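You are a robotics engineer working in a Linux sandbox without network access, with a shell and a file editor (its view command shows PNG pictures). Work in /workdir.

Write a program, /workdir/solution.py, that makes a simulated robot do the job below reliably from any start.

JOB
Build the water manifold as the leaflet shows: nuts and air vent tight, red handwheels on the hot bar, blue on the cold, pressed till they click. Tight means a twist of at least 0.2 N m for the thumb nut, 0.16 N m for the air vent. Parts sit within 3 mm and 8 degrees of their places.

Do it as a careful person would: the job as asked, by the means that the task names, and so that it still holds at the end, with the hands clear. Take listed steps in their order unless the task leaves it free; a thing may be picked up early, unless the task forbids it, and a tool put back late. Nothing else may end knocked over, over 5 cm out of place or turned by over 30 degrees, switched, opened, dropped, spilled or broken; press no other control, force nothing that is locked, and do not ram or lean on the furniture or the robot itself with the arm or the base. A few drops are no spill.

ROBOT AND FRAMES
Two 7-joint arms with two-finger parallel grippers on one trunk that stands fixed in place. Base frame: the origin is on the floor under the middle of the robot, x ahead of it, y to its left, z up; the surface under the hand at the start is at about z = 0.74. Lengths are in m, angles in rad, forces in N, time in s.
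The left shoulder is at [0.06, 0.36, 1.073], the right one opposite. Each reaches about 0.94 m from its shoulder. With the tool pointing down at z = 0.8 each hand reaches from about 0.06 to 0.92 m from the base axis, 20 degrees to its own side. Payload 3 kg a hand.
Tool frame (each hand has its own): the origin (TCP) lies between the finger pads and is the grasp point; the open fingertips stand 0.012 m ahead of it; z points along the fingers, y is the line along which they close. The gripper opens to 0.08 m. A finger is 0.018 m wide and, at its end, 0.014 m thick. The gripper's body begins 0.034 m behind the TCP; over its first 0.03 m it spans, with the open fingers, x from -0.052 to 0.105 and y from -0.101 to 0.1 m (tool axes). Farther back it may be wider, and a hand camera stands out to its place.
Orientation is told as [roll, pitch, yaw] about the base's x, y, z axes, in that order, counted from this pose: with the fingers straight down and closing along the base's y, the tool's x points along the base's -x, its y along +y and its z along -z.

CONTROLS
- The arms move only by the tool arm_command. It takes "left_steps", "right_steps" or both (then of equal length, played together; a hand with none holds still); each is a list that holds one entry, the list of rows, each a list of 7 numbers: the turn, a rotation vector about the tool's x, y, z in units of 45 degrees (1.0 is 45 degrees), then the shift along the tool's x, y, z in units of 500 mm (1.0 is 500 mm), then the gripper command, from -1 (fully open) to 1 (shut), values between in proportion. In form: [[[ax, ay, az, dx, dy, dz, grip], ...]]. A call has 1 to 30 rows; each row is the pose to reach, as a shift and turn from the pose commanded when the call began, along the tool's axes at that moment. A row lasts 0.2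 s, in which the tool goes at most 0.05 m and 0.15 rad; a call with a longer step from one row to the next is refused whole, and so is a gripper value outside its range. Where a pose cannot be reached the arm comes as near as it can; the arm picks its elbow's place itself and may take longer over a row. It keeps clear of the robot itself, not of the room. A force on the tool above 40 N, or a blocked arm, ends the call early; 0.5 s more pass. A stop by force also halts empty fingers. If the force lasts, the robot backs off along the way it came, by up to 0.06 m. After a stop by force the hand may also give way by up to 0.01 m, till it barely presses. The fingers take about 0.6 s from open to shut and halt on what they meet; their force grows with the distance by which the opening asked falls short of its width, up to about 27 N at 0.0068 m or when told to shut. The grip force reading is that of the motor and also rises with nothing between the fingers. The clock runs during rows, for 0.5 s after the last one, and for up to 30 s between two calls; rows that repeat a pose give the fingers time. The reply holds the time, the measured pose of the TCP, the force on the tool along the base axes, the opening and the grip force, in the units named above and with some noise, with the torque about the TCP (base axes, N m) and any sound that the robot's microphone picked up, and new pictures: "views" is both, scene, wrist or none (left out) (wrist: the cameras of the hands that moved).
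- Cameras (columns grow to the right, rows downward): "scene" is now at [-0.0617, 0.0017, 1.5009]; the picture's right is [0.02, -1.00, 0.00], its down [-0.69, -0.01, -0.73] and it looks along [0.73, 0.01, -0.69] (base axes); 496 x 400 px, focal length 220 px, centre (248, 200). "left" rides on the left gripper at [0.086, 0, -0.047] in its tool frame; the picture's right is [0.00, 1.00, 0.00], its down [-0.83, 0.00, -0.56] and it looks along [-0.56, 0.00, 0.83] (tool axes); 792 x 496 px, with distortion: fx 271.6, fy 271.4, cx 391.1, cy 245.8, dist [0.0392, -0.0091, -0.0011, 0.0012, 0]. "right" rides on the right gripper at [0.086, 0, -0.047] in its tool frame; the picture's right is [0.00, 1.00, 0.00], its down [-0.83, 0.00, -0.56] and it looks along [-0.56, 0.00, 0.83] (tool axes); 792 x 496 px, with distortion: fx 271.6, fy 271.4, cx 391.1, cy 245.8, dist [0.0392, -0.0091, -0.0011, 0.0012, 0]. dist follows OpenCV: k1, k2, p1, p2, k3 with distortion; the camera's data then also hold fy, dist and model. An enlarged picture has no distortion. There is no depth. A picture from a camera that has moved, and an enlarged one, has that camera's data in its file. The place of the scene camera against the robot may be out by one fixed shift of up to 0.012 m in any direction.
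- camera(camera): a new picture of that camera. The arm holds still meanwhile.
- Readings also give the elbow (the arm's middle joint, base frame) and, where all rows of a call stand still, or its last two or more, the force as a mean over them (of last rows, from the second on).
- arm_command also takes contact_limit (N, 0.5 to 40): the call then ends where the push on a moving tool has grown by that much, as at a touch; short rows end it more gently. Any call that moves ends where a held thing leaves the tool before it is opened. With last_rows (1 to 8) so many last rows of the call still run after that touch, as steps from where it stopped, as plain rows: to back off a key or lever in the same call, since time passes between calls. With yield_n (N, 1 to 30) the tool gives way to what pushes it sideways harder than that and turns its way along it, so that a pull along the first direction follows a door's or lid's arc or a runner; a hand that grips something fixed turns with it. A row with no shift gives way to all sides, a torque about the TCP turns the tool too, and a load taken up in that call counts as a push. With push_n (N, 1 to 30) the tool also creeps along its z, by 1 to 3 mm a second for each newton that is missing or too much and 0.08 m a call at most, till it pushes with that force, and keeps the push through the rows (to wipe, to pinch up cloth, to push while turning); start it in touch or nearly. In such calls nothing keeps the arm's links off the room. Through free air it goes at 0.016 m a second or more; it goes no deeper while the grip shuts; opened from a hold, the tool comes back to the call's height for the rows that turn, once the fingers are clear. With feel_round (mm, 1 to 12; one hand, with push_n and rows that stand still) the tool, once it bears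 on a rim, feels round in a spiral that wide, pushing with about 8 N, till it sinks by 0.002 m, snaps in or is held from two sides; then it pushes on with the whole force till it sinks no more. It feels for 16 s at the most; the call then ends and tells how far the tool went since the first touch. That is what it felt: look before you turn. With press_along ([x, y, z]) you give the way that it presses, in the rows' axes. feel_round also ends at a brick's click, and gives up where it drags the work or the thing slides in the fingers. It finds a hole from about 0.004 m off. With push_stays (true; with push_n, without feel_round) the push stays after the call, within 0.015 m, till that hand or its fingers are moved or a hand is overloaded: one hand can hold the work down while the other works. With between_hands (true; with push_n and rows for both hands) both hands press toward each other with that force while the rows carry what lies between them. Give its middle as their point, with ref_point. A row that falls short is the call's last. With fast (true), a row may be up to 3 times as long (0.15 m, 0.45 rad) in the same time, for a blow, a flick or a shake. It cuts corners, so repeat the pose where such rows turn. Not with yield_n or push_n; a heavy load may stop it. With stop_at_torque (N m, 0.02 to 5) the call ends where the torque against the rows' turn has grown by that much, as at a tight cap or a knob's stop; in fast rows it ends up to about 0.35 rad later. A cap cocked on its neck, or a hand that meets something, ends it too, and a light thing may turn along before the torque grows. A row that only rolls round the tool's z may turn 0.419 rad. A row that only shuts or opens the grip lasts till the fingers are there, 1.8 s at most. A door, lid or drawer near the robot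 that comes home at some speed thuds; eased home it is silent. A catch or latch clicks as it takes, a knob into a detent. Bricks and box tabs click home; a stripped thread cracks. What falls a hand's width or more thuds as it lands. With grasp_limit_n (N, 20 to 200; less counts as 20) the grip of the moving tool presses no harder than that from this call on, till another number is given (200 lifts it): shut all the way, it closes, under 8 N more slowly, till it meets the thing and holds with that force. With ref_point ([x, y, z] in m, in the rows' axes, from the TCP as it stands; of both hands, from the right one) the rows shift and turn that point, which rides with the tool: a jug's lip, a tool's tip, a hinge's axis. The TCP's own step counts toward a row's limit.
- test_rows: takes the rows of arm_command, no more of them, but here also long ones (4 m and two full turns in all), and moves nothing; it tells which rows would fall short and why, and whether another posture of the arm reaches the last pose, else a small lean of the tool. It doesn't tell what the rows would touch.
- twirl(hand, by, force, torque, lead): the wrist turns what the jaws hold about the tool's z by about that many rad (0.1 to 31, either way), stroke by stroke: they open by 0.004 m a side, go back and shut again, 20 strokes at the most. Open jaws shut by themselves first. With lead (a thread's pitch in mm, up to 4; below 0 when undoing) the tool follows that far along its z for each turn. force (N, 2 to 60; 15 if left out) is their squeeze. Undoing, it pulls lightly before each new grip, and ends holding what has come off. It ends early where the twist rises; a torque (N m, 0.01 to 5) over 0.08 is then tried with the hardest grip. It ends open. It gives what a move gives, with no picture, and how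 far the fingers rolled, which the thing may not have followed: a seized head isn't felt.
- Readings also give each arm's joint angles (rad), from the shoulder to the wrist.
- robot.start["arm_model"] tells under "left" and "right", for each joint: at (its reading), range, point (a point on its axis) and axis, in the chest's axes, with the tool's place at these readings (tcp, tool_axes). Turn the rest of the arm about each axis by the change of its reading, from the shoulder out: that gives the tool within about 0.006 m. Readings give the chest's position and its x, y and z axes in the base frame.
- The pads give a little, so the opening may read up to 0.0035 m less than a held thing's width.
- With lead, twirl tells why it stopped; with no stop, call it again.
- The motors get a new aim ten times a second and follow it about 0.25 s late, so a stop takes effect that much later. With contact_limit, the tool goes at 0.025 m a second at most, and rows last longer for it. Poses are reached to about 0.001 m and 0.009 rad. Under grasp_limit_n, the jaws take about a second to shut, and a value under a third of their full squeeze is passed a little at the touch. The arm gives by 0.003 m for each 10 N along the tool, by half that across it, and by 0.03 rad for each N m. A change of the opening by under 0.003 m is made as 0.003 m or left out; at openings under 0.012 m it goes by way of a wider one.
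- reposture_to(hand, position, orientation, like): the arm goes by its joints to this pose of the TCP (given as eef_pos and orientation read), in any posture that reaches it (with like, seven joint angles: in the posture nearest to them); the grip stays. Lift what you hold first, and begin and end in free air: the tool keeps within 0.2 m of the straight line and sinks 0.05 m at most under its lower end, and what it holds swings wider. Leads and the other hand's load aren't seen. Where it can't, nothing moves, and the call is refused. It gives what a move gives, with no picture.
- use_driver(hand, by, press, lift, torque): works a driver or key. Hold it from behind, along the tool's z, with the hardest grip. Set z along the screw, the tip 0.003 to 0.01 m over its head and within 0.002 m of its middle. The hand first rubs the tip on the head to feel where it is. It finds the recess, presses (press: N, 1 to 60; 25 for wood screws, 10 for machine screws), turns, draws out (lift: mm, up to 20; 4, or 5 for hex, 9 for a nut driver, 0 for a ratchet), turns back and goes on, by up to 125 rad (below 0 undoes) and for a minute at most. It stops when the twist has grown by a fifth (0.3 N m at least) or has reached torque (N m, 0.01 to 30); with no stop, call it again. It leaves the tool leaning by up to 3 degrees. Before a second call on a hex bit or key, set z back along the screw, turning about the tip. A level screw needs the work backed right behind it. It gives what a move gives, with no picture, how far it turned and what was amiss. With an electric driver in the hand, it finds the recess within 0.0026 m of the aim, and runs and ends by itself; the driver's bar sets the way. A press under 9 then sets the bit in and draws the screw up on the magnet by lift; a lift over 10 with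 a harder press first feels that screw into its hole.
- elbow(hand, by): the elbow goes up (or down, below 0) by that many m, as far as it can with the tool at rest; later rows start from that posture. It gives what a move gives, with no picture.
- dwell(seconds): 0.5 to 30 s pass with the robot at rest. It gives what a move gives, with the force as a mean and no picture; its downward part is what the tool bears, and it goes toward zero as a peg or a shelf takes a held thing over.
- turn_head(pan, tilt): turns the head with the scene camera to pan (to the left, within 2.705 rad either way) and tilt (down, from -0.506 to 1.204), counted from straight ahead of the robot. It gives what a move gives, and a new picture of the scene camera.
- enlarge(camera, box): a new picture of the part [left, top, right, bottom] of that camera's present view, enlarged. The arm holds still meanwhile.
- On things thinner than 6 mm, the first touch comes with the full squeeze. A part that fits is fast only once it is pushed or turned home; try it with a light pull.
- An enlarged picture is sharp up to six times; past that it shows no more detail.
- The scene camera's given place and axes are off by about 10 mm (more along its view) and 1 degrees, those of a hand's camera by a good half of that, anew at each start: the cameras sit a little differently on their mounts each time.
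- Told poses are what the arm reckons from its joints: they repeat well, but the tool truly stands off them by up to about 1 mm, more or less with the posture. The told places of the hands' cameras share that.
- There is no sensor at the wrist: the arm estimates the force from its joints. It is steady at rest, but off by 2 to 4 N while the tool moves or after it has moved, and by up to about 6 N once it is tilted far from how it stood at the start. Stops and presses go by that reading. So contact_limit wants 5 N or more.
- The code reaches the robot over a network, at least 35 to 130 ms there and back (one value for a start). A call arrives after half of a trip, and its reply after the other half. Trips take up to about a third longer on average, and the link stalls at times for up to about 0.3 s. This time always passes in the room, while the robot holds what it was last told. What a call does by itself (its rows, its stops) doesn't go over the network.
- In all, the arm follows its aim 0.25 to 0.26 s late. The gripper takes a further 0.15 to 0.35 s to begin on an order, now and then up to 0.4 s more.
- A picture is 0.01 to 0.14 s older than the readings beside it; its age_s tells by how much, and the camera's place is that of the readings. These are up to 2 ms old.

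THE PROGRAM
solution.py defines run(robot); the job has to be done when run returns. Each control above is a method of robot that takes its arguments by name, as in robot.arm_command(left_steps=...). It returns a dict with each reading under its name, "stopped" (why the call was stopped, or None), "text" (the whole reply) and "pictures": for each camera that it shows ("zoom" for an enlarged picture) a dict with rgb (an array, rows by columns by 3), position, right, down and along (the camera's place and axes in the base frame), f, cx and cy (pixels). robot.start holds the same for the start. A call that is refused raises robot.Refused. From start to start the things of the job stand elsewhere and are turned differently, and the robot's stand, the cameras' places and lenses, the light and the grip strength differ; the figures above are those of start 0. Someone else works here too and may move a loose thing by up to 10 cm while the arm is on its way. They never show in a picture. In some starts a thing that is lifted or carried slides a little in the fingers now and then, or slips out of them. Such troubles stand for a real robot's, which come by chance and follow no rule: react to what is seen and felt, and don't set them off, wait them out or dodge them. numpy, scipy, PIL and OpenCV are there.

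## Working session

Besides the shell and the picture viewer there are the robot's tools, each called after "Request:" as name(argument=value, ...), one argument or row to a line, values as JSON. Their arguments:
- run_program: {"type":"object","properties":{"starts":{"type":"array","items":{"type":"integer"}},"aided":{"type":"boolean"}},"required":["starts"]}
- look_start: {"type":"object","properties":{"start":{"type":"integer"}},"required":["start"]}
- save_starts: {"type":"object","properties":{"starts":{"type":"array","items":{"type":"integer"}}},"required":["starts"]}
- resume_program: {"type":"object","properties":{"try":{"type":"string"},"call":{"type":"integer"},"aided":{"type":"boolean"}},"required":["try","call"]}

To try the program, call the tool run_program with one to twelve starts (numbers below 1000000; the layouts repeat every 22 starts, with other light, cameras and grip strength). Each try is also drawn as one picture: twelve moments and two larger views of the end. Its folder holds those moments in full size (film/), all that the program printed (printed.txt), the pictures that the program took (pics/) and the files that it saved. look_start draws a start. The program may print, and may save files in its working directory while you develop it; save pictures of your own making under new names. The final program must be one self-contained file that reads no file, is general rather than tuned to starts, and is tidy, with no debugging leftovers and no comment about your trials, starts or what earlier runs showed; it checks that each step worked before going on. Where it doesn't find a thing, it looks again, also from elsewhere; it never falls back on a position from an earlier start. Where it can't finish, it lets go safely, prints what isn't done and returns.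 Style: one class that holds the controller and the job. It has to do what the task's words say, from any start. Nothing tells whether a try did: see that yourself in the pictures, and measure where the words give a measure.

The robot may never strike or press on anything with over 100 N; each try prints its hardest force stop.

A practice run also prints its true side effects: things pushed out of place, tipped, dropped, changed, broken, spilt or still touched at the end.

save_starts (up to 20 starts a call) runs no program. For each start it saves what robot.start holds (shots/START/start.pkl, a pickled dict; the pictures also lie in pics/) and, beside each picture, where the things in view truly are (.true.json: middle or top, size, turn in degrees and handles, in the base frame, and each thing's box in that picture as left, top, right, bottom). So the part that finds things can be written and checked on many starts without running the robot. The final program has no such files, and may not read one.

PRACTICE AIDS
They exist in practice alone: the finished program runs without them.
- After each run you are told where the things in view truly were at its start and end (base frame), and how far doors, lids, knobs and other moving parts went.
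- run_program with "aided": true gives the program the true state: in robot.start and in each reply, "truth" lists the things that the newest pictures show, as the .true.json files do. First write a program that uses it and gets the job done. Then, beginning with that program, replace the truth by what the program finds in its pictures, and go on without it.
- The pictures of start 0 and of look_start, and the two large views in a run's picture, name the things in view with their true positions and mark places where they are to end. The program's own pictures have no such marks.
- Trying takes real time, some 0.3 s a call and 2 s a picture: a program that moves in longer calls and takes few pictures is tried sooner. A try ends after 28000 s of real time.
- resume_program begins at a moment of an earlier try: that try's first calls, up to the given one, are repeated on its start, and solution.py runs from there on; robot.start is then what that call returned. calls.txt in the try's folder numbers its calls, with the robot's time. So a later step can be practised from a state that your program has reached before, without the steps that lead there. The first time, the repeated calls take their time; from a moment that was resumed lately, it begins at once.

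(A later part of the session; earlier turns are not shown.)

```bash
cd /workdir; cat src/core.py
```

```text
import functools
import itertools
from types import SimpleNamespace

import cv2
import numpy as np
from scipy.optimize import least_squares
from scipy.spatial import ConvexHull
from scipy.spatial.transform import Rotation

MM = 0.001
X, Y, Z = np.eye(3)


# ---------------------------------------------------------------- frames

def turn(vector):
    return Rotation.from_rotvec(vector).as_matrix()


def frame(position=(0, 0, 0), axes=np.eye(3)):
    result = np.eye(4)
    result[:3, :3], result[:3, 3] = axes, position
    return result


def carry(pose, points):
    """Points of a frame, told in the frame in which its pose is given."""
    return np.asarray(points, float) @ pose[:3, :3].T + pose[:3, 3]


def inverse(pose):
    return frame(-pose[:3, :3].T @ pose[:3, 3], pose[:3, :3].T)


def spun(pose, vector):
    """A pose turned about its own axes."""
    return pose @ frame(axes=turn(vector))


def unit(vector):
    return vector / (np.linalg.norm(vector, axis=-1, keepdims=True) + 1e-12)


# ---------------------------------------------------------------- shapes

def ring(radius, z, x=0.0, y=0.0):
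    angles = np.linspace(0, 2 * np.pi, 40, endpoint=False)
    return np.c_[x + radius * np.cos(angles), y + radius * np.sin(angles), np.full(40, z)]


def lathe(profile, x=0.0, y=0.0):
    return np.vstack([ring(radius, z, x, y) for radius, z in profile])


def block(xs, ys, zs, bevel=0.0):
    corners = np.array(list(itertools.product(xs, ys, zs)), float)
    if not bevel:
        return corners
    inward = np.sign(corners.mean(0) - corners) * bevel
    return np.vstack([corners + inward * (1 - axis) for axis in np.eye(3)])


def oblong(xs, ys, z):
    return np.array([[xs[i], ys[j], z] for i, j in ((0, 0), (1, 0), (1, 1), (0, 1))], float)


def shape(solids, marks=()):
    """Convex solids and closed lines on them (holes, labels), all given in mm."""
    solids = [solid * MM for solid in solids]
    faces = [np.unique(ConvexHull(solid).equations.round(7), axis=0) for solid in solids]
    return SimpleNamespace(solids=solids, faces=faces, marks=[mark * MM for mark in marks],
                           corners=np.vstack(solids))


def board_shape():
    solids = [block((-153.5, 186.5), (-92, 92), (3, 12), 1)]
    for y in (-50, 50):
        for x in (-105, 105):
            xs = (x - 10.9, x + 10.9)
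            solids.append(block(xs, (y - 22.4, y + 22.4), (12, 22)))
            solids += [np.vstack([block(xs, (y + way * 16.4, y + way * 22.4), (22, 37)),
                                  oblong(xs, (y + way * 19.4, y + way * 22.4), 41.8)]) for way in (-1, 1)]
        for x, way in ((-136.1, -1), (169.1, 1)):
            ys = (y - 11.8, y + 11.8)
            solids.append(np.vstack([block((x, x + way * 6.1), ys, (12, 34)),
                                     oblong((x + way * 3, x + way * 6.1), ys, 37.8)]))
    solids += [lathe([(3.9, 12), (3.9, 83), (3, 84)], x) for x in (-105, 105)]
    return shape(solids, [oblong((-80, 80), (38 * way, 62 * way), 12.05) for way in (1, -1)])


def bar_shape(nipple):
    solids = [block((-134.9, 167.9), (-15.9, 15.9), (0, 31.8), 1.2)]
    marks = [oblong((x - 2.7, x + 2.7), (-15, 15), 31.9) for x in (-86, 86)]
    for x in (-60, 0, 60):
        solids.append(lathe([(13.3, 31.8), (13.3, 45.4), (12.8, 45.9)], x))
        solids.append(lathe([(7, -34.9), (7, -15.9)], x, 16)[:, [0, 2, 1]])
        marks.append(ring(9.6, 45.9, x))
    if nipple:
        solids.append(lathe([(5.8, 31.8), (5.8, 43), (4.8, 44)], 150))
    return shape(solids, marks)


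def fingers_shape(opening):
    solids = []
    for way in (-1, 1):
        pad, shank, root = (way * (opening / MM / 2 + np.array(span)) for span in ((0, 14), (6, 14), (10, 34)))
        solids.append(np.vstack([block((-9, 9), pad, (-6, 9)), oblong((-6.5, 6.5), pad, 11.5)]))
        solids.append(np.vstack([oblong((-9, 9), shank, -6), oblong((-11, 11), root, -34)]))
    return shape(solids)


# The gripper's body, cable box and camera, in the tool frame.
PALM = shape([np.vstack([oblong((-22, 22), (-101, 101), -34), block((-32, 32), (-101, 101), (-100, -64))]),
              block((-52, -30), (-22, 22), (-78, -34)), block((66, 105), (-22, 22), (-72, -34))])
WHEEL = shape([lathe([(16, 0), (16.45, 0.5), (16.45, 14.8), (14, 17)])], [ring(4.4, 0)])
SHAPES = {
    "board": board_shape(),
    "hot bar": bar_shape(True),
    "cold bar": bar_shape(False),
    "clamp": shape([block((-72.4, 72.4), (-12, 12), (8, 18))]
                   + [block((66.6 * way, 73.1 * way), (-12, 12), (0, 8)) for way in (-1, 1)], [ring(4.7, 18)]),
    "nut": shape([lathe([(12.9, 3.6), (13.5, 4.2), (13.5, 13.3), (12.9, 13.9)]), lathe([(8.5, 0), (8.5, 3.6)])],
                 [ring(4.4, 13.9), ring(4.4, 0)]),
    "vent": shape([lathe([(13.45, 0), (13.95, 0.5), (13.95, 36.9), (10.9, 40)]),
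                   lathe([(4.9, 40), (4.9, 47), (3.9, 48)])]),
    "insert": shape([lathe([(10.8, 13), (11.3, 13.5), (11.3, 25.3), (10.6, 26)]),
                     lathe([(4, 26), (4, 40.8), (3, 41.8)]), lathe([(6.8, 0), (7.8, 1), (7.8, 13)])]),
    "holder": shape([block((-75, 75), (-50, 50), (0, 15))]),
    "stud": shape([lathe([(3.9, 66), (3.9, 83), (3, 84)])]),
    "port": shape([lathe([(13.3, 56), (13.3, 69.5), (12.8, 70)])], [ring(9.6, 70)]),
    "nipple": shape([lathe([(5.8, 56), (5.8, 67), (4.8, 68)])]),
    "red wheel": WHEEL,
    "blue wheel": WHEEL,
}
ROUND = ("nut", "vent", "insert", "red wheel", "blue wheel", "stud", "port", "nipple")
UPRIGHT, LYING, INVERTED = (turn(angle * Y) for angle in (0, np.pi / 2, np.pi))


def thing(kind, pose, fallen=False):
    return SimpleNamespace(kind=kind, pose=pose, fallen=fallen)


def footing(kind, pose):
    """The point under the middle of a thing, level with its lowest part."""
    corners = carry(pose, SHAPES[kind].corners)
    low, high = corners.min(0), corners.max(0)
    return np.r_[(low + high)[:2] / 2, low[2]]


def resting(kind, axes, place):
    """The pose of a thing that rests on this place, turned as given."""
    return frame(place - footing(kind, frame(axes=axes)), axes)


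def skin(solids, spacing):
    """Points all over the surfaces of these solids."""
    points = []
    for solid in solids:
        for corners in solid[ConvexHull(solid).simplices]:
            count = int(np.ptp(corners, axis=0).max() / spacing) + 1
            shares = [(i, j, count - i - j) for i in range(count + 1) for j in range(count + 1 - i)]
            points.append(np.array(shares) @ corners / count)
    grain = spacing / 6
    return np.unique((np.vstack(points) / grain).round(), axis=0) * grain


# ---------------------------------------------------------------- pictures

def make_view(picture, camera):
    """A picture without distortion, with the pose of its camera."""
    rgb = picture["rgb"]
    lens = np.array([[picture["f"], 0, picture["cx"] - 0.5],
                     [0, picture.get("fy", picture["f"]), picture["cy"] - 0.5], [0, 0, 1]])
    if picture.get("dist") is not None:
        rgb = cv2.undistort(rgb, lens, np.asarray(picture["dist"], float))
    red, green, blue = np.log(rgb.astype(np.float32) + 14).transpose(2, 0, 1)
    tint = np.dstack([(red + green + blue) / 3, red - green, green - blue])
    return SimpleNamespace(rgb=rgb, tint=tint, lens=lens, camera=camera, eye=camera[:3, 3],
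                           blockers=[])


def project(view, points):
    seen = carry(inverse(view.camera), points) @ view.lens.T
    return seen[..., :2] / np.maximum(seen[..., 2:], 0.005)


def sight(view, pixels, height):
    """Where the rays through these pixels pass the given height."""
    pixels = np.asarray(pixels, float)
    rays = np.concatenate([pixels, np.ones_like(pixels[..., :1])], -1)
    rays = rays @ np.linalg.inv(view.lens).T @ view.camera[:3, :3].T
    return view.eye + rays * (height - view.eye[2]) / rays[..., 2:]


def in_picture(view, pixels, margin=2):
    rows, columns = view.rgb.shape[:2]
    return np.all((pixels > margin) & (pixels < [columns - margin, rows - margin]), axis=-1)


def sample(image, pixels):
    return cv2.remap(image, pixels.astype(np.float32), None, cv2.INTER_LINEAR,
                     borderMode=cv2.BORDER_REPLICATE)


def hidden(eye, points, body, pose, slack):
    """Which points the body, shrunk by slack, hides from the eye."""
    eye, points = carry(inverse(pose), eye), carry(inverse(pose), points)
    result = np.zeros(len(points), bool)
    for faces in body.faces:
        start = faces[:, :3] @ eye + faces[:, 3] + slack
        change = (points - eye) @ faces[:, :3].T
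        cross = -start / np.where(np.abs(change) < 1e-12, 1e-12, change)
        enter = np.where(change < 0, cross, 0).max(1)
        leave = np.where(change >= 0, cross, 1).min(1)
        result |= np.maximum(enter, 0) < np.minimum(leave, 1)
    return result


def outline(view, body, pose, blockers=()):
    """Points on those edges of a body that the view shows, and the edges' directions."""
    loops = [carry(pose, mark) for mark in body.marks]
    for solid in body.solids:
        corners = carry(pose, solid)
        rim = cv2.convexHull(project(view, corners).astype(np.float32), returnPoints=False)
        loops.append(corners[rim[:, 0]])
    starts = np.vstack(loops)
    sides = np.vstack([np.roll(loop, -1, 0) - loop for loop in loops])
    lengths = np.linalg.norm(sides, axis=1) + 1e-12
    ends = np.cumsum(lengths)
    count = int(np.clip(ends[-1] / (0.7 * MM), 200, 3000))
    along = (np.arange(count) + 0.5) * ends[-1] / count
    which = np.searchsorted(ends, along)
    points = starts[which] + sides[which] * (1 - (ends[which] - along) / lengths[which])[:, None]
    shown = np.flatnonzero(in_picture(view, project(view, points), 4))
    shown = shown[::len(shown) // 1200 + 1]
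    for other, place, margin in [(body, pose, -0.12 * MM), *view.blockers, *blockers]:
        shown = shown[~hidden(view.eye, points[shown], other, place, -margin)]
    return points[shown], unit(sides[which[shown]])


def edge_profiles(view, points, directions, span):
    """Edge strength across each model edge, out to span (m) on either side."""
    pixels = project(view, points)
    along = unit(project(view, points + 0.1 * MM * directions) - pixels)
    across = along[:, ::-1] * [1, -1]
    scale = view.lens[0, 0] / np.median(carry(inverse(view.camera), points)[:, 2])
    step = max(0.6, span * scale / 16)
    reach = max(8, int(np.ceil(span * scale / step))) + 2
    smooth = cv2.GaussianBlur(view.tint, (0, 0), max(0.9, 0.8 * step))
    line = pixels[:, None] + np.arange(-reach, reach + 1)[:, None] * step * across[:, None]
    stride = max(1.2, 0.25 * MM * scale)
    profile = np.mean([sample(smooth, line + k * stride * along[:, None]) for k in range(-2, 3)], 0)
    strength = np.linalg.norm(profile[:, 2:] - profile[:, :-2], axis=2) / min(step, 1.2)
    return SimpleNamespace(pixels=pixels, across=across, strength=strength, step=step,
                           middle=reach - 1, scale=scale)


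def edge_offsets(edges, span):
    """Offset (px) and weight of the clearest edge near each model point."""
    strength, rows = edges.strength, np.arange(len(edges.strength))
    offsets = (np.arange(strength.shape[1]) - edges.middle) * edges.step
    width = 0.6 * max(span * edges.scale, 2.5)
    crest = (strength[:, 1:-1] >= strength[:, :-2]) & (strength[:, 1:-1] > strength[:, 2:])
    merit = crest * strength[:, 1:-1] * np.exp(-0.5 * (offsets[1:-1] / width) ** 2)
    best = merit.argmax(1) + 1
    before, peak, after = (strength[rows, best + k] for k in (-1, 0, 1))
    between = np.clip(0.5 * (after - before) / np.maximum(2 * peak - before - after, 1e-6), -1, 1)
    contrast = (peak - np.quantile(strength, 0.25, axis=1)) * (merit.max(1) > 0)
    return offsets[best] + between * edges.step, np.clip((contrast - 0.012) / 0.04, 0, 1)


def fit(views, body, pose, slack, blockers=(), pivot=None):
    """Lays a body's edges onto the pictures' edges.

    slack tells how far the pose may be off, as shifts along and turns about the pivot's axes.
    Gives the pose and the least share of its edges that a picture bears out."""
    pivot = frame(pose[:3, 3]) if pivot is None else pivot
    slack, held = np.array(slack, float), inverse(pivot) @ pose

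    def posed(amounts):
        return pivot @ frame(amounts[:3] * slack[:3], turn(amounts[3:] * slack[3:])) @ held

    def measure(amounts, span=None):
        found, place = [], posed(amounts)
        nudged = [posed(amounts + 0.01 * way) @ inverse(place) for way in np.eye(6)]
        for view in views:
            points, directions = outline(view, body, place, blockers)
            if len(points) < 25:
                continue
            edges = edge_profiles(view, points, directions, span or MM)
            moved = np.array([project(view, carry(nudge, points)) for nudge in nudged]) - edges.pixels
            edges.slopes = 100 * (moved * edges.across).sum(2).T
            found.append(edges)
        return found

    amounts = np.zeros(6)
    first = measure(amounts)
    if not first:
        return pose, 0.0
    doubt = max(np.sqrt((edges.slopes ** 2).sum(1).mean()) / edges.scale for edges in first)
    trials = np.random.default_rng(0).uniform(-2, 2, (2500, 6))
    spread = 1.0
    while doubt * spread > 0.5 * MM:
        merit = -0.004 * ((amounts + spread * trials) ** 2).sum(1)
        for edges in measure(amounts, 2.5 * doubt * spread):
            few = np.arange(0, len(edges.pixels), len(edges.pixels) // 250 + 1)
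            places = np.rint(spread * trials @ edges.slopes[few].T / edges.step).astype(int) + edges.middle
            clear = np.pad(edges.strength[few], ((0, 0), (1, 1)))
            clear = clear / (clear + 0.1)
            merit += clear[np.arange(len(few)), np.clip(places + 1, 0, clear.shape[1] - 1)].mean(1)
        amounts = amounts + spread * trials[merit.argmax()]
        spread /= 3
    for span in (1.0 * MM, 0.7 * MM, 0.5 * MM, 0.4 * MM):
        matrix, vector, shares = np.eye(6), -amounts, []
        for edges in measure(amounts, span):
            offsets, weights = edge_offsets(edges, span)
            near = max(0.3 * MM * edges.scale, 1.2)
            shares.append(np.mean(weights * (np.abs(offsets) < near)))
            weights = weights / (1 + (offsets / near) ** 2) ** 2 * 40 / len(offsets) / (0.4 * near) ** 2
            matrix = matrix + edges.slopes.T * weights @ edges.slopes
            vector = vector + edges.slopes.T @ (weights * offsets)
        amounts = amounts + np.linalg.solve(matrix, vector)
    return posed(amounts), min(shares, default=0.0)
```

```bash
cd /workdir; cat src/arm.py src/find.py
```

```text
# ---------------------------------------------------------------- hands

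SIDE = {"left": 1, "right": -1}
MOUNT = frame((0.086, 0, -0.047), turn(-0.5973 * Y) @ turn(np.pi / 2 * Z))
DOWNWARD = np.diag([1.0, -1.0, -1.0])
LOOK_DOWN = 0.5973
FULL_OPENING = 0.08


def wrap(angle):
    return (angle + np.pi) % (2 * np.pi) - np.pi


def heading(vector):
    return np.arctan2(vector[1], vector[0])


def shoulder(hand):
    return np.array([0.06, 0.36 * SIDE[hand], 1.073])


def bearing(hand, point):
    return heading(point - shoulder(hand))


def tool_axes(facing, tilt=0.0):
    """Fingers down with the camera toward facing; a tilt swings the fingertips that way too."""
    return turn(facing * Z) @ turn(-tilt * Y) @ DOWNWARD


def raised(pose, height):
    return frame(pose[:3, 3] + height * Z, pose[:3, :3])


def at_height(pose, height):
    return raised(pose, height - pose[2, 3])


def attitude(hand, pose):
    """A tool's lean (a level rotation vector) and its facing, unwrapped within the wrist's range."""
    axis = np.cross(-Z, pose[:3, 2])
    lean = unit(axis) * np.arctan2(np.linalg.norm(axis), -pose[2, 2])
    middle = bearing(hand, pose[:3, 3]) + 2.35 * SIDE[hand]
    return lean, middle + wrap(heading(turn(-lean) @ pose[:3, 0]) - middle)


def spare_reach(hand, pose):
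    """How much farther the wrist could go; below zero where the pose is out of reach."""
    offset = pose[:3, 3] - 0.207 * pose[:3, 2] - shoulder(hand)
    along = offset @ pose[:3, 2]
    spare = 0.712 - np.hypot(np.linalg.norm(offset - along * pose[:3, 2]) - 0.088, along)
    roll = SIDE[hand] * (attitude(hand, pose)[1] - bearing(hand, pose[:3, 3]))
    return spare if -0.4 < roll < 5.1 else -1.0


def path(hand, start, end, count):
    """Poses from start to end that roll the wrist the way round that it can go."""
    (lean, facing), (end_lean, end_facing) = attitude(hand, start), attitude(hand, end)
    return [frame(start[:3, 3] + share * (end[:3, 3] - start[:3, 3]),
                  turn(lean + share * (end_lean - lean)) @ tool_axes(facing + share * (end_facing - facing)))
            for share in np.arange(1, count + 1) / count]


def row_count(hand, start, end, step):
    (lean, facing), (end_lean, end_facing) = attitude(hand, start), attitude(hand, end)
    swing = np.hypot(np.linalg.norm(end_lean - lean), end_facing - facing)
    return int(np.ceil(max(np.linalg.norm(end[:3, 3] - start[:3, 3]) / step, swing / 0.12, 1)))


def row(start, pose, opening):
    step = inverse(start) @ pose
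    spin = Rotation.from_matrix(step[:3, :3]).as_rotvec()
    return [float(value) for value in (*spin / (np.pi / 4), *step[:3, 3] / 0.5, 1 - 2 * opening / FULL_OPENING)]


def viewpoint(point, distance, facing, tilt, slant=0.0):
    """The tool's pose from which its camera sees the point, slant off the vertical toward facing."""
    axes = tool_axes(facing, tilt)
    return frame(point + distance * turn(facing * Z) @ turn(slant * Y) @ Z - axes @ MOUNT[:3, 3], axes)


def within_reach(hand, pose):
    """The pose, drawn toward the shoulder if it lies too far out."""
    inward = unit((shoulder(hand) - pose[:3, 3]) * [1, 1, 0])
    for _ in range(40):
        if not -1 < spare_reach(hand, pose) < 0:
            break
        pose = frame(0.005 * inward) @ pose
    return pose


# ---------------------------------------------------------------- finding things

TABLE = 0.74
CELL = 2 * MM
FLOOR_PLAN = np.stack(np.meshgrid(np.arange(0.5, 1.0, CELL), np.arange(-0.7, 0.76, CELL), [0.0],
                                  indexing="ij"), -1)[:, :, 0]
LABELS = {"red": oblong((-80, 80), (38, 62), 12) * MM, "blue": oblong((-80, 80), (-62, -38), 12) * MM}
BAR_TOP = [oblong((-89, 89), (-15.5, 15.5), 31.8)]
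BANDS = np.array([(x, y, 31.9) for x in (-86, 86) for y in (-12, -6, 0, 6, 12)])

# What a thing shows from above: its edges, its colour and spots that have it, the turns to try.
TOPS = {
    "board": ([oblong((-153, 186), (-91.5, 91.5), 12)], None, None, np.arange(-2.3, -0.8, 0.02)),
    "hot bar": (BAR_TOP, "reddish", BANDS, np.arange(0, 3.14, 0.025)),
    "cold bar": (BAR_TOP, "bluish", BANDS, np.arange(0, 3.14, 0.025)),
    "clamp": ([oblong((-72.4, 72.4), (-12, 12), 18), ring(4.7, 18)[::3]], "steel",
              np.outer([-60, -40, -20, 20, 40, 60], X), np.arange(0, 3.14, 0.04)),
    "holder": ([oblong((-75, 75), (-50, 50), 15)], "brass", ring(35, 0)[::4], np.arange(0, 3.14, 0.04)),
    "nut": ([ring(13.3, 13.6), ring(4.4, 13.6)], "brass", ring(9, 0)[::4], [0]),
    "vent": ([ring(13.5, 40), ring(5.5, 40)[::2]], "dark", ring(1.5, 0)[::10], [0]),
    "insert": ([ring(11.2, 27.5)], "brass", ring(8.5, 0)[::4], [0]),
    "red wheel": ([ring(16, 15.5)], "red", ring(11, 0)[::4], [0]),
    "blue wheel": ([ring(16, 15.5)], "blue", ring(11, 0)[::4], [0]),
}
PAINT = {"hot bar": ("reddish", BANDS), "cold bar": ("bluish", BANDS),
         "red wheel": ("red", ring(9, 17)), "blue wheel": ("blue", ring(9, 17))}
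SLOTS = np.array([(x, y, 2.3) for x in (-50, 0, 50) for y in (-25, 25)]) * MM
STOCK = {"hot bar": 1, "cold bar": 1, "holder": 1, "clamp": 2, "red wheel": 3, "blue wheel": 3,
         "vent": 1, "nut": 2, "insert": 6}


def table_tint(view):
    pixels = project(view, FLOOR_PLAN[40:230:5, 100:650:5] + TABLE * Z)
    return np.median(sample(view.tint, pixels)[in_picture(view, pixels)], axis=0)


def has_colour(tint, colour):
    """Where a tint, counted from that of the table, is of this colour."""
    light, redder, yellower = np.moveaxis(tint, -1, 0)
    return {"red": (redder > 0.6) & (yellower < 0.3), "blue": redder + yellower < -0.6,
            "reddish": redder - yellower > 0.25, "bluish": redder + yellower < -0.25,
            "brass": (redder + yellower > 0.42) & (yellower > 0.18) | (light > 0.15) & (yellower > 0.04),
            "steel": (np.abs(redder + yellower) < 0.2) & (light > -0.7), "dark": light < -0.7}[colour]


def has_paint(view, kind, pose):
    """Whether a thing shows the colour that tells it from its like."""
    if kind not in PAINT:
        return True
    colour, spots = PAINT[kind]
    tint = sample(view.tint, project(view, carry(pose, spots * MM))[None]) - view.white
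    return has_colour(tint, colour).mean() > 0.6


def covered(view, things):
    """The pixels that these things take up."""
    mask = np.zeros(view.rgb.shape[:2], np.uint8)
    for thing in things:
        for solid in SHAPES[thing.kind].solids:
            pixels = project(view, carry(thing.pose, solid)).clip(-9000, 9000)
            cv2.fillConvexPoly(mask, cv2.convexHull(np.rint(pixels).astype(np.int32)), 1)
    return mask


def candidates(view, kind, known, count=3):
    """Rough poses on the table, away from known things, that look most like the top of such a thing."""
    loops, colour, spots, turns = TOPS[kind]
    pixels = project(view, FLOOR_PLAN + (TABLE + loops[0][0, 2] * MM) * Z)
    blur = 0.3 * np.linalg.norm(pixels[120, 350] - pixels[120, 351]).clip(2, 8)
    tint = sample(cv2.GaussianBlur(view.tint, (0, 0), blur), pixels) - view.white
    shown = in_picture(view, pixels) & (sample(covered(view, known), pixels) == 0)
    shown = cv2.erode(shown.astype(np.uint8), np.ones((3, 3))).astype(np.float32)
    slopes = np.gradient(tint, axis=(0, 1))
    strengths = [np.linalg.norm(np.cos(way) * slopes[1] - np.sin(way) * slopes[0], axis=2)
                 for way in np.arange(8) * np.pi / 8]
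    layers = [np.maximum(strengths[k] - strengths[k - 4], 0) for k in range(8)]
    layers = [layer / (layer + 0.04) for layer in layers] + [has_colour(tint, colour or "dark")]
    layers = [np.pad(layer * shown, 110).astype(np.float32) for layer in layers]
    points, ways = [], []
    for loop in loops:
        for start, end in zip(loop, np.roll(loop, -1, 0)):
            pieces = int(np.linalg.norm(end - start) / 10) + 1
            points += [start + (end - start) * (k + 0.5) / pieces for k in range(pieces)]
            ways += [heading(end - start)] * pieces
    rows, columns = shown.shape

    def mean(places, which):
        total = np.zeros(shown.shape, np.float32)
        for (i, j, _), k in zip(np.rint(places * MM / CELL).astype(int) + 110, which):
            total += layers[k][i:i + rows, j:j + columns]
        return total / len(places)

    best, best_turn = np.zeros(shown.shape), np.zeros(shown.shape)
    for angle in turns:
        axes = turn(angle * Z)
        merit = mean(np.array(points) @ axes.T, np.rint((np.array(ways) + angle) * 8 / np.pi).astype(int) % 8)
        if colour:
            merit *= 0.3 + 0.7 * mean(spots @ axes.T, [8] * len(spots))
        best_turn[merit > best] = angle
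        best = np.maximum(best, merit)
    found = []
    while len(found) < count and best.max() > 0.2:
        i, j = np.unravel_index(best.argmax(), best.shape)
        found.append(frame(FLOOR_PLAN[i, j] + TABLE * Z, turn(best_turn[i, j] * Z)))
        best[max(i - 7, 0):i + 8, max(j - 7, 0):j + 8] = 0
    if kind.endswith("bar"):
        found += [pose @ frame(axes=turn(np.pi * Z)) for pose in found]
    return found


def settle(view, kind, pose, doubt=2 * MM, blockers=()):
    """The pose of an upright thing that stands about here, and how well the view bears it out."""
    length = np.ptp(SHAPES[kind].corners[:, 0])
    slack = [doubt, doubt, 0.3 * MM, 0, 0, 2 * doubt / length * (kind not in ROUND)]
    return fit([view], SHAPES[kind], pose, slack, blockers)


def spot_things(view, wanted, known):
    """Finds up to the wanted number of each kind of thing, the large ones first."""
    found = []
    for kind, count in wanted.items():
        holders = [thing for thing in found + known if thing.kind == "holder"]
        slots = [holder.pose @ frame(slot) for holder in holders if kind == "insert" for slot in SLOTS]
        for pose, support in (settle(view, kind, slot) for slot in slots):
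            if support > 0.6 and count > 0:
                found.append(SimpleNamespace(kind=kind, pose=pose))
                count -= 1
        for _ in range(count):
            trials = [settle(view, kind, pose) for pose in candidates(view, kind, known + found)]
            trials = [trial for trial in trials if has_paint(view, kind, trial[0])]
            pose, support = max(trials, key=lambda trial: trial[1], default=(None, 0))
            if support < 0.6:
                break
            found.append(SimpleNamespace(kind=kind, pose=pose))
    return found


def label_corners(view, colour):
    """Pixels of the corners of the board's label of this colour, or None if it isn't seen whole."""
    mask = has_colour(cv2.GaussianBlur(view.tint, (0, 0), 1) - view.white, colour)
    patches = cv2.findContours(mask.astype(np.uint8), cv2.RETR_EXTERNAL, cv2.CHAIN_APPROX_SIMPLE)[0]
    patches = sorted(patches, key=cv2.contourArea, reverse=True)[:12]
    for halves in itertools.combinations_with_replacement(patches, 2):  # the lettering may cut a label in two
        hull = cv2.convexHull(np.vstack(halves))
        place = sight(view, hull[:, 0], TABLE + 12 * MM) / MM
        width, length = sorted(cv2.minAreaRect(place[:, :2].astype(np.float32))[1])
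        quads = (cv2.approxPolyDP(hull, error, True)[:, 0] for error in np.arange(1, 12, 0.5))
        quad = next((quad for quad in quads if len(quad) == 4), None)
        if (140 < length < 182 and 16 < width < 31 and place[:, 0].max() < 960 and quad is not None
                and in_picture(view, quad, 7).all() and min(map(cv2.contourArea, halves)) > 0.2 * cv2.contourArea(hull)):
            return sharp_corners(view.rgb[..., 0].astype(np.float32) - view.rgb[..., 1 + (colour == "blue")], quad)
    return None


def sharp_corners(image, quad):
    """The corners of a four-sided patch, to a fraction of a pixel."""
    lines, depths = [], np.arange(-6, 6.01, 0.25)
    for start, end in zip(quad, np.roll(quad, -1, 0)):
        across = unit(end - start)[::-1] * [1, -1]
        stations = start + np.linspace(0.12, 0.88, 40)[:, None] * (end - start)
        profiles = sample(image, stations[:, None] + depths[:, None] * across)
        first, last = profiles[:, :6].mean(1), profiles[:, -6:].mean(1)
        offsets = 0.25 * ((profiles - last[:, None]) / (first - last + 1e-3)[:, None]).sum(1) - 6.125
        edge = stations + offsets.clip(-6, 6)[:, None] * across
        dx, dy, x, y = cv2.fitLine(edge.astype(np.float32), cv2.DIST_WELSCH, 1.0, 0.001, 0.001)[:, 0].astype(float)
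        lines.append([-dy, dx, dy * x - dx * y])
    corners = np.cross(np.roll(lines, 1, 0), lines)
    return corners[:, :2] / corners[:, 2:]


def board_from_labels(view):
    corners = [label_corners(view, colour) for colour in LABELS]
    if any(quad is None for quad in corners):
        return None
    red, blue = (sight(view, quad, TABLE + 12 * MM).mean(0) for quad in corners)
    return frame((red + blue) / 2 - 12 * MM * Z, turn((heading(red - blue) - np.pi / 2) * Z))


def solve_mount(views, board):
    """Where a camera sits on its hand, from views of the labels in many attitudes.

    Gives the mount, the board's pose and the misfit in pixels."""
    sightings = []
    for index, view in enumerate(views):
        for colour, model in LABELS.items():
            corners = label_corners(view, colour)
            if corners is not None:
                expected = project(view, carry(board, model))
                gaps = (expected - expected.mean(0))[:, None] - (corners - corners.mean(0))
                sightings.append((index, model, corners[np.linalg.norm(gaps, axis=2).argmin(1)]))
    if len({index for index, _, _ in sightings}) < len(views) - 2:
        return MOUNT, board, np.inf

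    def nudge(amounts):
        return frame(amounts[:3], turn(amounts[3:6]))

    def unpack(values):
        return MOUNT @ nudge(values), board @ frame(values[6:9], turn(values[9] * Z)), values[10:].reshape(-1, 6)

    def misfits(values):
        mount, place, play = unpack(values)
        errors = [project(SimpleNamespace(camera=views[index].hand @ nudge(play[index]) @ mount,
                                          lens=views[index].lens), carry(place, model)) - corners
                  for index, model, corners in sightings]
        return np.r_[np.ravel(errors) / 0.2, np.ravel(play / np.repeat([0.4 * MM, 0.001], 3))]

    best = least_squares(misfits, np.zeros(10 + 6 * len(views)), loss="soft_l1", x_scale=1e-3, max_nfev=40)
    best = least_squares(misfits, best.x, loss="cauchy", x_scale=1e-3, max_nfev=40)
    return *unpack(best.x)[:2], 0.2 * np.median(np.abs(best.fun[:8 * len(sightings)]))
```

```bash
cd /workdir; cat src/plan.py; cat src/m1.py
```

```text
# ---------------------------------------------------------------- room to move

def cells(points):
    places = np.rint((points[:, :2] - FLOOR_PLAN[0, 0, :2]) / CELL).astype(np.int32)
    return places.clip(0, np.array(FLOOR_PLAN.shape[:2], np.int32) - 1)


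def widened(heights, margin):
    size = 2 * round(margin / CELL) + 1
    return cv2.dilate(heights, cv2.getStructuringElement(cv2.MORPH_ELLIPSE, (size, size)))


def relief(things):
    """The height of the highest thing over each cell of the table, with the leaflet at its back."""
    heights = np.full(FLOOR_PLAN.shape[:2], TABLE, np.float32)
    solids = [carry(each.pose, solid) for each in things for solid in SHAPES[each.kind].solids]
    for solid in sorted(solids, key=lambda solid: solid[:, 2].max()):
        cv2.fillConvexPoly(heights, cv2.convexHull(cells(solid)[:, ::-1].copy()), float(solid[:, 2].max()))
    heights[-1, np.abs(FLOOR_PLAN[-1, :, 1] - 0.05) < 0.2] = TABLE + 0.2
    return widened(heights, CELL)


def headroom(heights, points):
    return np.min(points[:, 2] - heights[tuple(cells(points).T)])


@functools.lru_cache
def hand_points(opening):
    return skin(PALM.solids + fingers_shape(opening).solids, 6 * MM)


@functools.lru_cache
def part_points(kind):
    return skin(SHAPES[kind].solids, 12 * MM)


def free_spots(kind, axes, heights, near):
    """Poses on the table with room for a part that is turned in one of these ways, nearest first."""
    crowded = widened(heights, 0.015 if kind in ROUND else 0.006)
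    front = 0.6 if kind in ROUND else 0.56
    places = FLOOR_PLAN[50:180:8, 130:630:8].reshape(-1, 3) + TABLE * Z
    poses = [resting(kind, way, np.zeros(3)) for way in axes]
    for place in places[np.linalg.norm(places - near, axis=1).argsort()]:
        for pose in poses:
            area = carry(pose, part_points(kind)) + place
            if crowded[tuple(cells(area).T)].max() < TABLE + MM and front < area[:, 0].min() < area[:, 0].max() < 0.97:
                yield frame(place) @ pose


# ---------------------------------------------------------------- grips

def grips(height, width, opening, pitches=(0,), x=0, turns=(0 * Z,), short=8, back=0):
    """Ways to hold a part (mm): the tool's pose on it, pitched about the line along which the fingers close."""
    return [SimpleNamespace(width=width * MM, opening=opening * MM,
                            pose=frame(np.array([x, 0, height]) * MM, turn(way))
                            @ frame(np.array([-short * np.sin(pitch), 0, back + 3 * abs(np.sin(pitch)) * np.cos(pitch)])
                                    * MM, tool_axes(0, pitch)))
            for pitch in pitches for way in turns]


def spare_grips(height, width, middle, length):
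    """Grips for a round part that stands far out, lies on its side or is upside down."""
    opening, across = width + 13, [way * np.pi / 2 + tilt for tilt in (0, 0.4, 0.7) for way in (-1, 1)]
    return (grips(height, width, opening, (*TILTS, -0.3)) + grips(height, width, opening, (0.78,), short=13)
            + grips(middle, width, opening, across) + grips(length - 15, width, opening, np.pi + np.array([0, 0.4, 0.78]))
            + grips(length / 2, length, length + 13, turns=(np.pi / 2 * X, -np.pi / 2 * X), back=5))


TILTS = (0, 0.15, 0.3, 0.45, 0.6, 0.72)
BOTH_WAYS = (0 * Z, np.pi * Z)
BAR = (grips(22, 32, 54, x=20.5, turns=BOTH_WAYS) + grips(22, 32, 43, TILTS[:2], x=20.5, turns=BOTH_WAYS),
       grips(36.5, 32, 46, TILTS[:3], x=17, turns=BOTH_WAYS))
HANDWHEEL = (grips(15, 33, 47, TILTS[:4]) + grips(15, 33, 40, TILTS[:4]),
             spare_grips(15, 33, 8.5, 17) + grips(12, 33, 46, (-0.79,)))
# For each kind of part, the grips in which it can be fitted, and further ones that only serve to move it.
GRIPS = {
    "hot bar": BAR, "cold bar": BAR, "red wheel": HANDWHEEL, "blue wheel": HANDWHEEL,
    "clamp": (grips(15.5, 24, 42, TILTS[:3]) + grips(15.5, 24, 32),
              grips(23, 24, 34, TILTS) + grips(17, 24, 34, TILTS, x=30, turns=BOTH_WAYS)),
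    "nut": (grips(14.5, 27, 42) + grips(14.5, 27, 34), spare_grips(14.5, 27, 8.5, 14) + grips(12, 27, 40, (-0.79,))),
    "vent": (grips(32, 28, 44) + grips(32, 28, 36), spare_grips(35, 28, 20, 48) + grips(35, 28, 41, (-0.79,))),
    "insert": (grips(27.5, 22.6, 35, TILTS[:4]), spare_grips(27.5, 22.6, 19.5, 42) + grips(38.5, 8, 26, (-0.79,))),
}


def grasp(hand, kind, pose, grip, heights, lean=0.0):
    """The best tool pose that holds a part in this grip, in reach and clear of other things, or None.

    The part may be spun in any way that leaves it the same, and it is leant over by the given angle."""
    spins = 24 if kind in ROUND else 2 if kind == "clamp" else 1
    best = None
    for spin in np.arange(spins) * 2 * np.pi / spins:
        part = spun(spun(pose, spin * Z), -lean * Y)
        tool = part @ grip.pose
        if tool[2, 2] > -0.69 or abs(tool[2, 1]) > 0.3:
            continue
        tool = raised(tool, (footing(kind, pose) - footing(kind, part))[2])
        points = carry(tool, hand_points(grip.opening))
        if spare_reach(hand, tool) > 0 and headroom(heights, points) > 1.5 * MM:
            tight = min(headroom(heights, points + 4 * MM * way) for way in (X, -X, Y, -Y)) < MM
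            roll = SIDE[hand] * (attitude(hand, tool)[1] - bearing(hand, tool[:3, 3]))
            cost = abs(roll - 0.3) + 10 * tight + 20 * abs(tool[2, 1]) + 3 * (1 + tool[2, 2]) + 30 * lean
            if best is None or cost < best.cost:
                best = SimpleNamespace(tool=tool, cost=cost)
    return best


def landing(hand, kind, spot, grip, heights):
    """A grasp that sets a part down; one that is being turned over may be let go with a slight lean."""
    leans = (0, 0.08, 0.16) if kind == "insert" else (0, 0.1, 0.2, 0.3, 0.4) if kind in ROUND else (0,)
    return next(filter(None, (grasp(hand, kind, spot, grip, heights, lean) for lean in leans)), None)


def takes(part, ways, heights):
    """All hands and grips with which a part can be taken up, the best first."""
    hands = sorted(SIDE, key=lambda hand: -SIDE[hand] * part.pose[1, 3])
    for grip, hand in itertools.product(ways, hands):
        start = grasp(hand, part.kind, part.pose, grip, heights)
        if start:
            yield SimpleNamespace(part=part, hand=hand, grip=grip, start=start.tool, cost=start.cost)


def route(starts, goal, heights, finish=landing):
    """The first of these takes that also suits the goal, with the tool's pose there, or None."""
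    for take in starts:
        end = finish(take.hand, take.part.kind, goal, take.grip, heights)
        if end:
            return SimpleNamespace(**dict(vars(take), cost=take.cost + end.cost), end=end.tool, goal=goal)
    return None


def stances(kind, pose):
    """The sets of ways in which a part can be put on the table, the better set first."""
    if kind in ROUND:
        return [[UPRIGHT], [turn(angle * Z) @ LYING for angle in (np.pi, 2.2, -2.2)]]
    return [[turn(angle * Z) for angle in (heading(pose[:3, 0]), 0, np.pi / 2)]]


def detour(part, seat, now, later, stops):
    """The first leg of a part's way to its seat, with so many stops on the table, or None.

    now and later are the heights of the other things for this leg's start and for all that follows."""
    fitting, spare = GRIPS[part.kind]
    if not stops:
        return route(takes(part, fitting, later), seat, later, grasp)
    starts = list(takes(part, fitting + spare, now))
    near = (part.pose + seat * (part.kind in ROUND))[:3, 3] / (1 + (part.kind in ROUND))
    near = near if part.kind in ROUND else footing(part.kind, part.pose)
    for axes in stances(part.kind, part.pose)[-stops:][:1] if starts else ():
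        legs = (route(starts, spot, later) for spot in itertools.islice(free_spots(part.kind, axes, later, near), 120))
        legs = (leg for leg in legs if leg and detour(thing(part.kind, leg.goal), seat, later, later, stops - 1))
        return min(itertools.islice(legs, 5), key=lambda leg: leg.cost, default=None)
    return None


def carry_path(hand, start, end, load, heights, board):
    """Poses that take a load (points in the tool frame) low over the table, and round the manifold where possible."""
    heights, points = widened(heights, 0.01), np.vstack([hand_points(0.035), load])
    corners = carry(board, oblong((-190, 220), (-120, 120), 0) * MM)
    gates = [end[:3, 3] + 0.055 * turn(angle * Z) @ board[:3, 0] for angle in np.arange(8) * np.pi / 4]
    options = []
    for stops in itertools.product([None, *corners], [None, *gates]):
        poses = [start]
        for place in [stop for stop in stops if stop is not None] + [end[:3, 3]]:
            station = frame((*place[:2], start[2, 3]), end[:3, :3])
            poses += path(hand, poses[-1], station, row_count(hand, poses[-1], station, 0.02))
        bottoms = np.array([carry(pose, load)[:, 2].min() for pose in poses]) - TABLE
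        lifts = np.maximum([0.012 - headroom(heights, carry(pose, points)) for pose in poses], 0.025 - bottoms)
        lifts[[0, -1]] = np.maximum(lifts[[0, -1]], [0, end[2, 3] - start[2, 3]])
        lifts = np.minimum(np.maximum.accumulate(lifts), np.maximum.accumulate(lifts[::-1])[::-1])
        apart = np.abs(np.subtract.outer(*[np.arange(len(lifts))] * 2))
        lifts = (lifts - 0.03 * np.maximum(apart - 1, 0)).max(1)
        poses = [raised(pose, lift) for pose, lift in zip(poses, lifts)]
        places = np.array([pose[:3, 3] for pose in (start, *poses)])
        outside = np.abs(carry(inverse(board), places[1:])[:, :2] - (0.016, 0)) - (0.15, 0.05)
        harm = 1 + 9 * np.exp(-np.linalg.norm(outside.clip(0), axis=1) / 0.035) + 6 * (places[1:, 0] < 0.6)
        cost = harm * (0.05 + bottoms + lifts) @ np.linalg.norm(np.diff(places, axis=0), axis=1)
        options.append((cost + 100 * sum(max(0.002 - spare_reach(hand, pose), 0) for pose in poses[2:-2]), poses))
    return min(options, key=lambda option: option[0])[1]


# ---------------------------------------------------------------- the job

TRAVEL = 0.90
ROWS_PER_CALL = 24

# The width at which each kind of part is held, and its grips, the best first: the TCP's place on it and the
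# opening to come down with (mm).
WIDTHS = {"hot bar": 32, "cold bar": 32, "clamp": 24, "nut": 27, "vent": 28, "insert": 22.6,
          "red wheel": 33, "blue wheel": 33}
BAR_GRIPS = [(20.5, 22, 54), (20.5, 22, 42), (17, 36.5, 46)]
WHEEL_GRIPS = [(0, 15, 47), (0, 15, 40)]
GRIPS = {"hot bar": BAR_GRIPS, "cold bar": BAR_GRIPS, "clamp": [(0, 15.5, 42), (0, 15.5, 32), (0, 24, 32)],
         "nut": [(0, 14.5, 42), (0, 14.5, 34)], "vent": [(0, 32, 44), (0, 38, 36)], "insert": [(0, 27.5, 35)],
         "red wheel": WHEEL_GRIPS, "blue wheel": WHEEL_GRIPS}
# How far over its seat a part meets what takes it, and how far over it rests once it has entered (mm).
ENTRY = {"hot bar": (18, 2), "cold bar": (18, 2), "clamp": (36, 2), "nut": (18, 10), "vent": (12, 8),
         "insert": (14, 12.5), "red wheel": (11, 6), "blue wheel": (11, 6)}
THREADS = {"nut": (1.25, 0.3), "vent": (1.25, 0.26)}
TILTS = (0, 0.15, 0.3, 0.4, 0.5, 0.6, 0.7)
SEAT_TILTS = {"hot bar": TILTS[:2], "cold bar": TILTS[:2], "clamp": TILTS[:3], "nut": TILTS[:1], "vent": TILTS[:1],
              "insert": TILTS[:6], "red wheel": TILTS[:6], "blue wheel": TILTS[:6]}


def task(name, kind, seat, host, host_height=0, angle=0.0):
    """A part's place on the board (mm), and the feature there that takes it."""
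    return SimpleNamespace(name=name, kind=kind, seat=frame(np.multiply(seat, MM), turn(angle * Z)), host=host,
                           host_pose=frame(np.array([*seat[:2], host_height]) * MM * (host != "board")))


STUDS = {"left": -105, "right": 105}
PORTS = [(bar, colour, place, x, y) for bar, colour, y in (("hot", "red", 50), ("cold", "blue", -50))
         for place, x in (("left", -60), ("middle", 0), ("right", 60))]
TASKS = [task("hot bar", "hot bar", (0, 50, 24), "board"), task("cold bar", "cold bar", (0, -50, 24), "board"),
         *(task(f"{side} clamp", "clamp", (x, 0, 48), "stud", angle=np.pi / 2) for side, x in STUDS.items()),
         *(task(f"{side} nut", "nut", (x, 0, 66), "stud") for side, x in STUDS.items()),
         task("air vent", "vent", (150, 50, 56), "nipple"),
         *(task(f"{place} {bar} insert", "insert", (x, y, 56), "port") for bar, _, place, x, y in PORTS),
         *(task(f"{place} {colour} handwheel", f"{colour} wheel", (x, y, 87.5), "insert", 56)
           for _, colour, place, x, y in PORTS)]


class ManifoldBuilder:
    """Drives the two arms and builds the manifold step by step."""

    def __init__(self, robot):
        self.robot = robot
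        self.state = dict(robot.start)
        self.opening = {hand: min(robot.start[f"{hand}_width"], FULL_OPENING) for hand in SIDE}
        self.mount = {hand: MOUNT for hand in SIDE}
        self.pictures, self.white = {}, {}
        self.level = {hand: 0.0 for hand in SIDE}
        self.held = {hand: None for hand in SIDE}
        self.board = None
        self.loose = []
        self.done = []
        self.clicked = False

    # ------------------------------------------------------------ moving

    def call(self, control, **arguments):
        reply = getattr(self.robot, control)(**arguments)
        self.state.update(reply)
        self.clicked |= "snap" in reply["text"]
        return reply

    def tool(self, hand):
        """A hand's pose, with heights set right by where that hand has found the table."""
        axes = Rotation.from_euler("xyz", self.state[f"{hand}_orientation"]).as_matrix() @ np.diag([-1, 1, -1])
        return frame(self.state[f"{hand}_eef_pos"] - self.level[hand] * Z, axes)

    def width(self, hand):
        return self.state[f"{hand}_width"]

    def play(self, paths, **options):
        """Runs the hands through equally long lists of poses; tells whether nothing stopped them."""
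        starts = {hand: self.tool(hand) for hand in paths}
        for first in range(0, max(map(len, paths.values())), ROWS_PER_CALL):
            parts = {hand: poses[first:first + ROWS_PER_CALL] for hand, poses in paths.items()}
            steps = {f"{hand}_steps": [[row(starts[hand], pose, self.opening[hand]) for pose in poses]]
                     for hand, poses in parts.items()}
            if self.call("arm_command", **steps, **options)["stopped"]:
                return False
            starts = {hand: poses[-1] for hand, poses in parts.items()}
        return True

    def move(self, hand, *stations, step=0.04, rest=1, **options):
        poses = [self.tool(hand)]
        for station in stations:
            poses += path(hand, poses[-1], station, row_count(hand, poses[-1], station, step))
        return self.play({hand: poses[1:] + poses[-1:] * rest}, **options)

    def move_both(self, targets, step=0.04, **options):
        count = max(row_count(hand, self.tool(hand), pose, step) for hand, pose in targets.items())
        return self.play({hand: path(hand, self.tool(hand), pose, count) + [pose]
                          for hand, pose in targets.items()}, **options)

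    def travel(self, hand, target, height=TRAVEL, **options):
        """Goes to a pose over the top of everything on the table."""
        here = self.tool(hand)
        stations = [at_height(pose, height) for pose in (here, target) if pose[2, 3] < height - 0.005]
        if not self.move(hand, *stations, target, **options):
            raise RuntimeError(f"the {hand} hand was stopped on its way ({self.state['stopped']})")

    def set_jaws(self, hand, opening, **options):
        self.opening[hand] = opening
        self.play({hand: [self.tool(hand)] * 3}, **options)

    def park(self, hand):
        here = self.tool(hand)
        if SIDE[hand] * here[1, 3] < 0.45 or here[2, 3] < 0.97:
            facing = np.clip(SIDE[hand] * attitude(hand, here)[1], 0.3, 3.2)
            self.travel(hand, frame((0.56, 0.5 * SIDE[hand], 1.0), tool_axes(SIDE[hand] * facing)))

    def take_turn(self, hand):
        """Makes room for this hand."""
        self.park("left" if hand == "right" else "right")

    # ------------------------------------------------------------ seeing

    def look(self, hand, points=None):
        """A view from a hand's camera, enlarged to the given points."""
        if points is None:
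            picture = self.pictures[hand] = self.call("camera", camera=hand)["pictures"][hand]
        else:
            whole = self.pictures[hand]
            size = whole["rgb"].shape[1::-1]
            lens = np.array([[whole["f"], 0, whole["cx"]], [0, whole["f"], whole["cy"]], [0, 0, 1]])
            pixels = project(SimpleNamespace(camera=self.tool(hand) @ self.mount[hand], lens=lens), points)
            low, high = pixels.min(0).clip(0, size), pixels.max(0).clip(0, size)
            half = np.multiply(size, np.clip(np.max((high - low + 16) / size), 1 / 6, 1) / 2)
            middle = np.clip((low + high) / 2, half, size - half)
            box = [int(round(value)) for value in (*middle - half, *middle + half)]
            picture = self.call("enlarge", camera=hand, box=box)["pictures"]["zoom"]
        axes = Rotation.from_matrix(np.c_[picture["right"], picture["down"], picture["along"]]).as_matrix()
        tool = frame(self.tool(hand)[:3, 3], axes @ MOUNT[:3, :3].T)
        view = make_view(picture, tool @ self.mount[hand])
        view.hand, view.blockers = tool, [(fingers_shape(self.width(hand)), tool, 2 * MM)]
        if self.held[hand]:
            view.blockers.append((SHAPES[self.held[hand].kind], tool @ self.held[hand].pose, MM))
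        if points is None:
            self.white[hand] = table_tint(view)
        view.white = self.white[hand]
        return view

    def sight_board(self, hand):
        for x, y in ((0.75, 0.06), (0.72, -0.06), (0.72, 0.2)):
            pose = viewpoint(np.array([x, y, TABLE]), 0.33, np.pi, 0.0, 0.45)
            self.travel(hand, within_reach(hand, pose))
            board = board_from_labels(self.look(hand))
            if board is not None:
                return board
        raise RuntimeError("the mounting board is not to be seen")

    def calibrate(self, hand):
        """Finds how a camera sits on its hand, by looking at the board's labels from all round."""
        self.take_turn(hand)
        for _ in range(3):
            board, views = self.sight_board(hand), []
            labels = carry(board, block((-100, 100), (-80, 80), (12, 13)) * MM)
            for facing, tilt, distance, slant in ((4.0, 0, 0.22, 0.35), (3.1, -0.3, 0.25, 0.7), (3.1, 0, 0.2, 0.2),
                                                  (2.3, 0, 0.22, 0.35), (1.6, 0, 0.25, 0.3), (0.7, 0, 0.23, 0.2),
                                                  (0.0, 0.1, 0.2, 0.0), (0.0, 0.5, 0.3, 0.0), (-0.4, 0.5, 0.2, -0.1)):
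                pose = viewpoint(board[:3, 3] + 0.012 * Z, distance, SIDE[hand] * facing, tilt, slant)
                self.travel(hand, within_reach(hand, at_height(pose, max(pose[2, 3], TRAVEL))), rest=2)
                views.append(self.look(hand, labels))
            mount, board, misfit = solve_mount(views, board)
            if misfit < 0.3:
                self.mount[hand] = mount
                self.level[hand] += board[2, 3] - TABLE
                self.board = at_height(board, TABLE)
                return
        raise RuntimeError(f"the {hand} camera could not be calibrated")

    def overview(self, hand, y, x=0.75):
        """A view straight down on the part of the table round this place."""
        self.take_turn(hand)
        if not self.held[hand]:
            self.opening[hand] = FULL_OPENING
        middle = np.array([x, y, TABLE])
        self.travel(hand, within_reach(hand, viewpoint(middle, 0.37, 0.0, 0.4)))
        return self.look(hand, middle + oblong((-0.23, 0.23), (-0.3, 0.3), 0))
```

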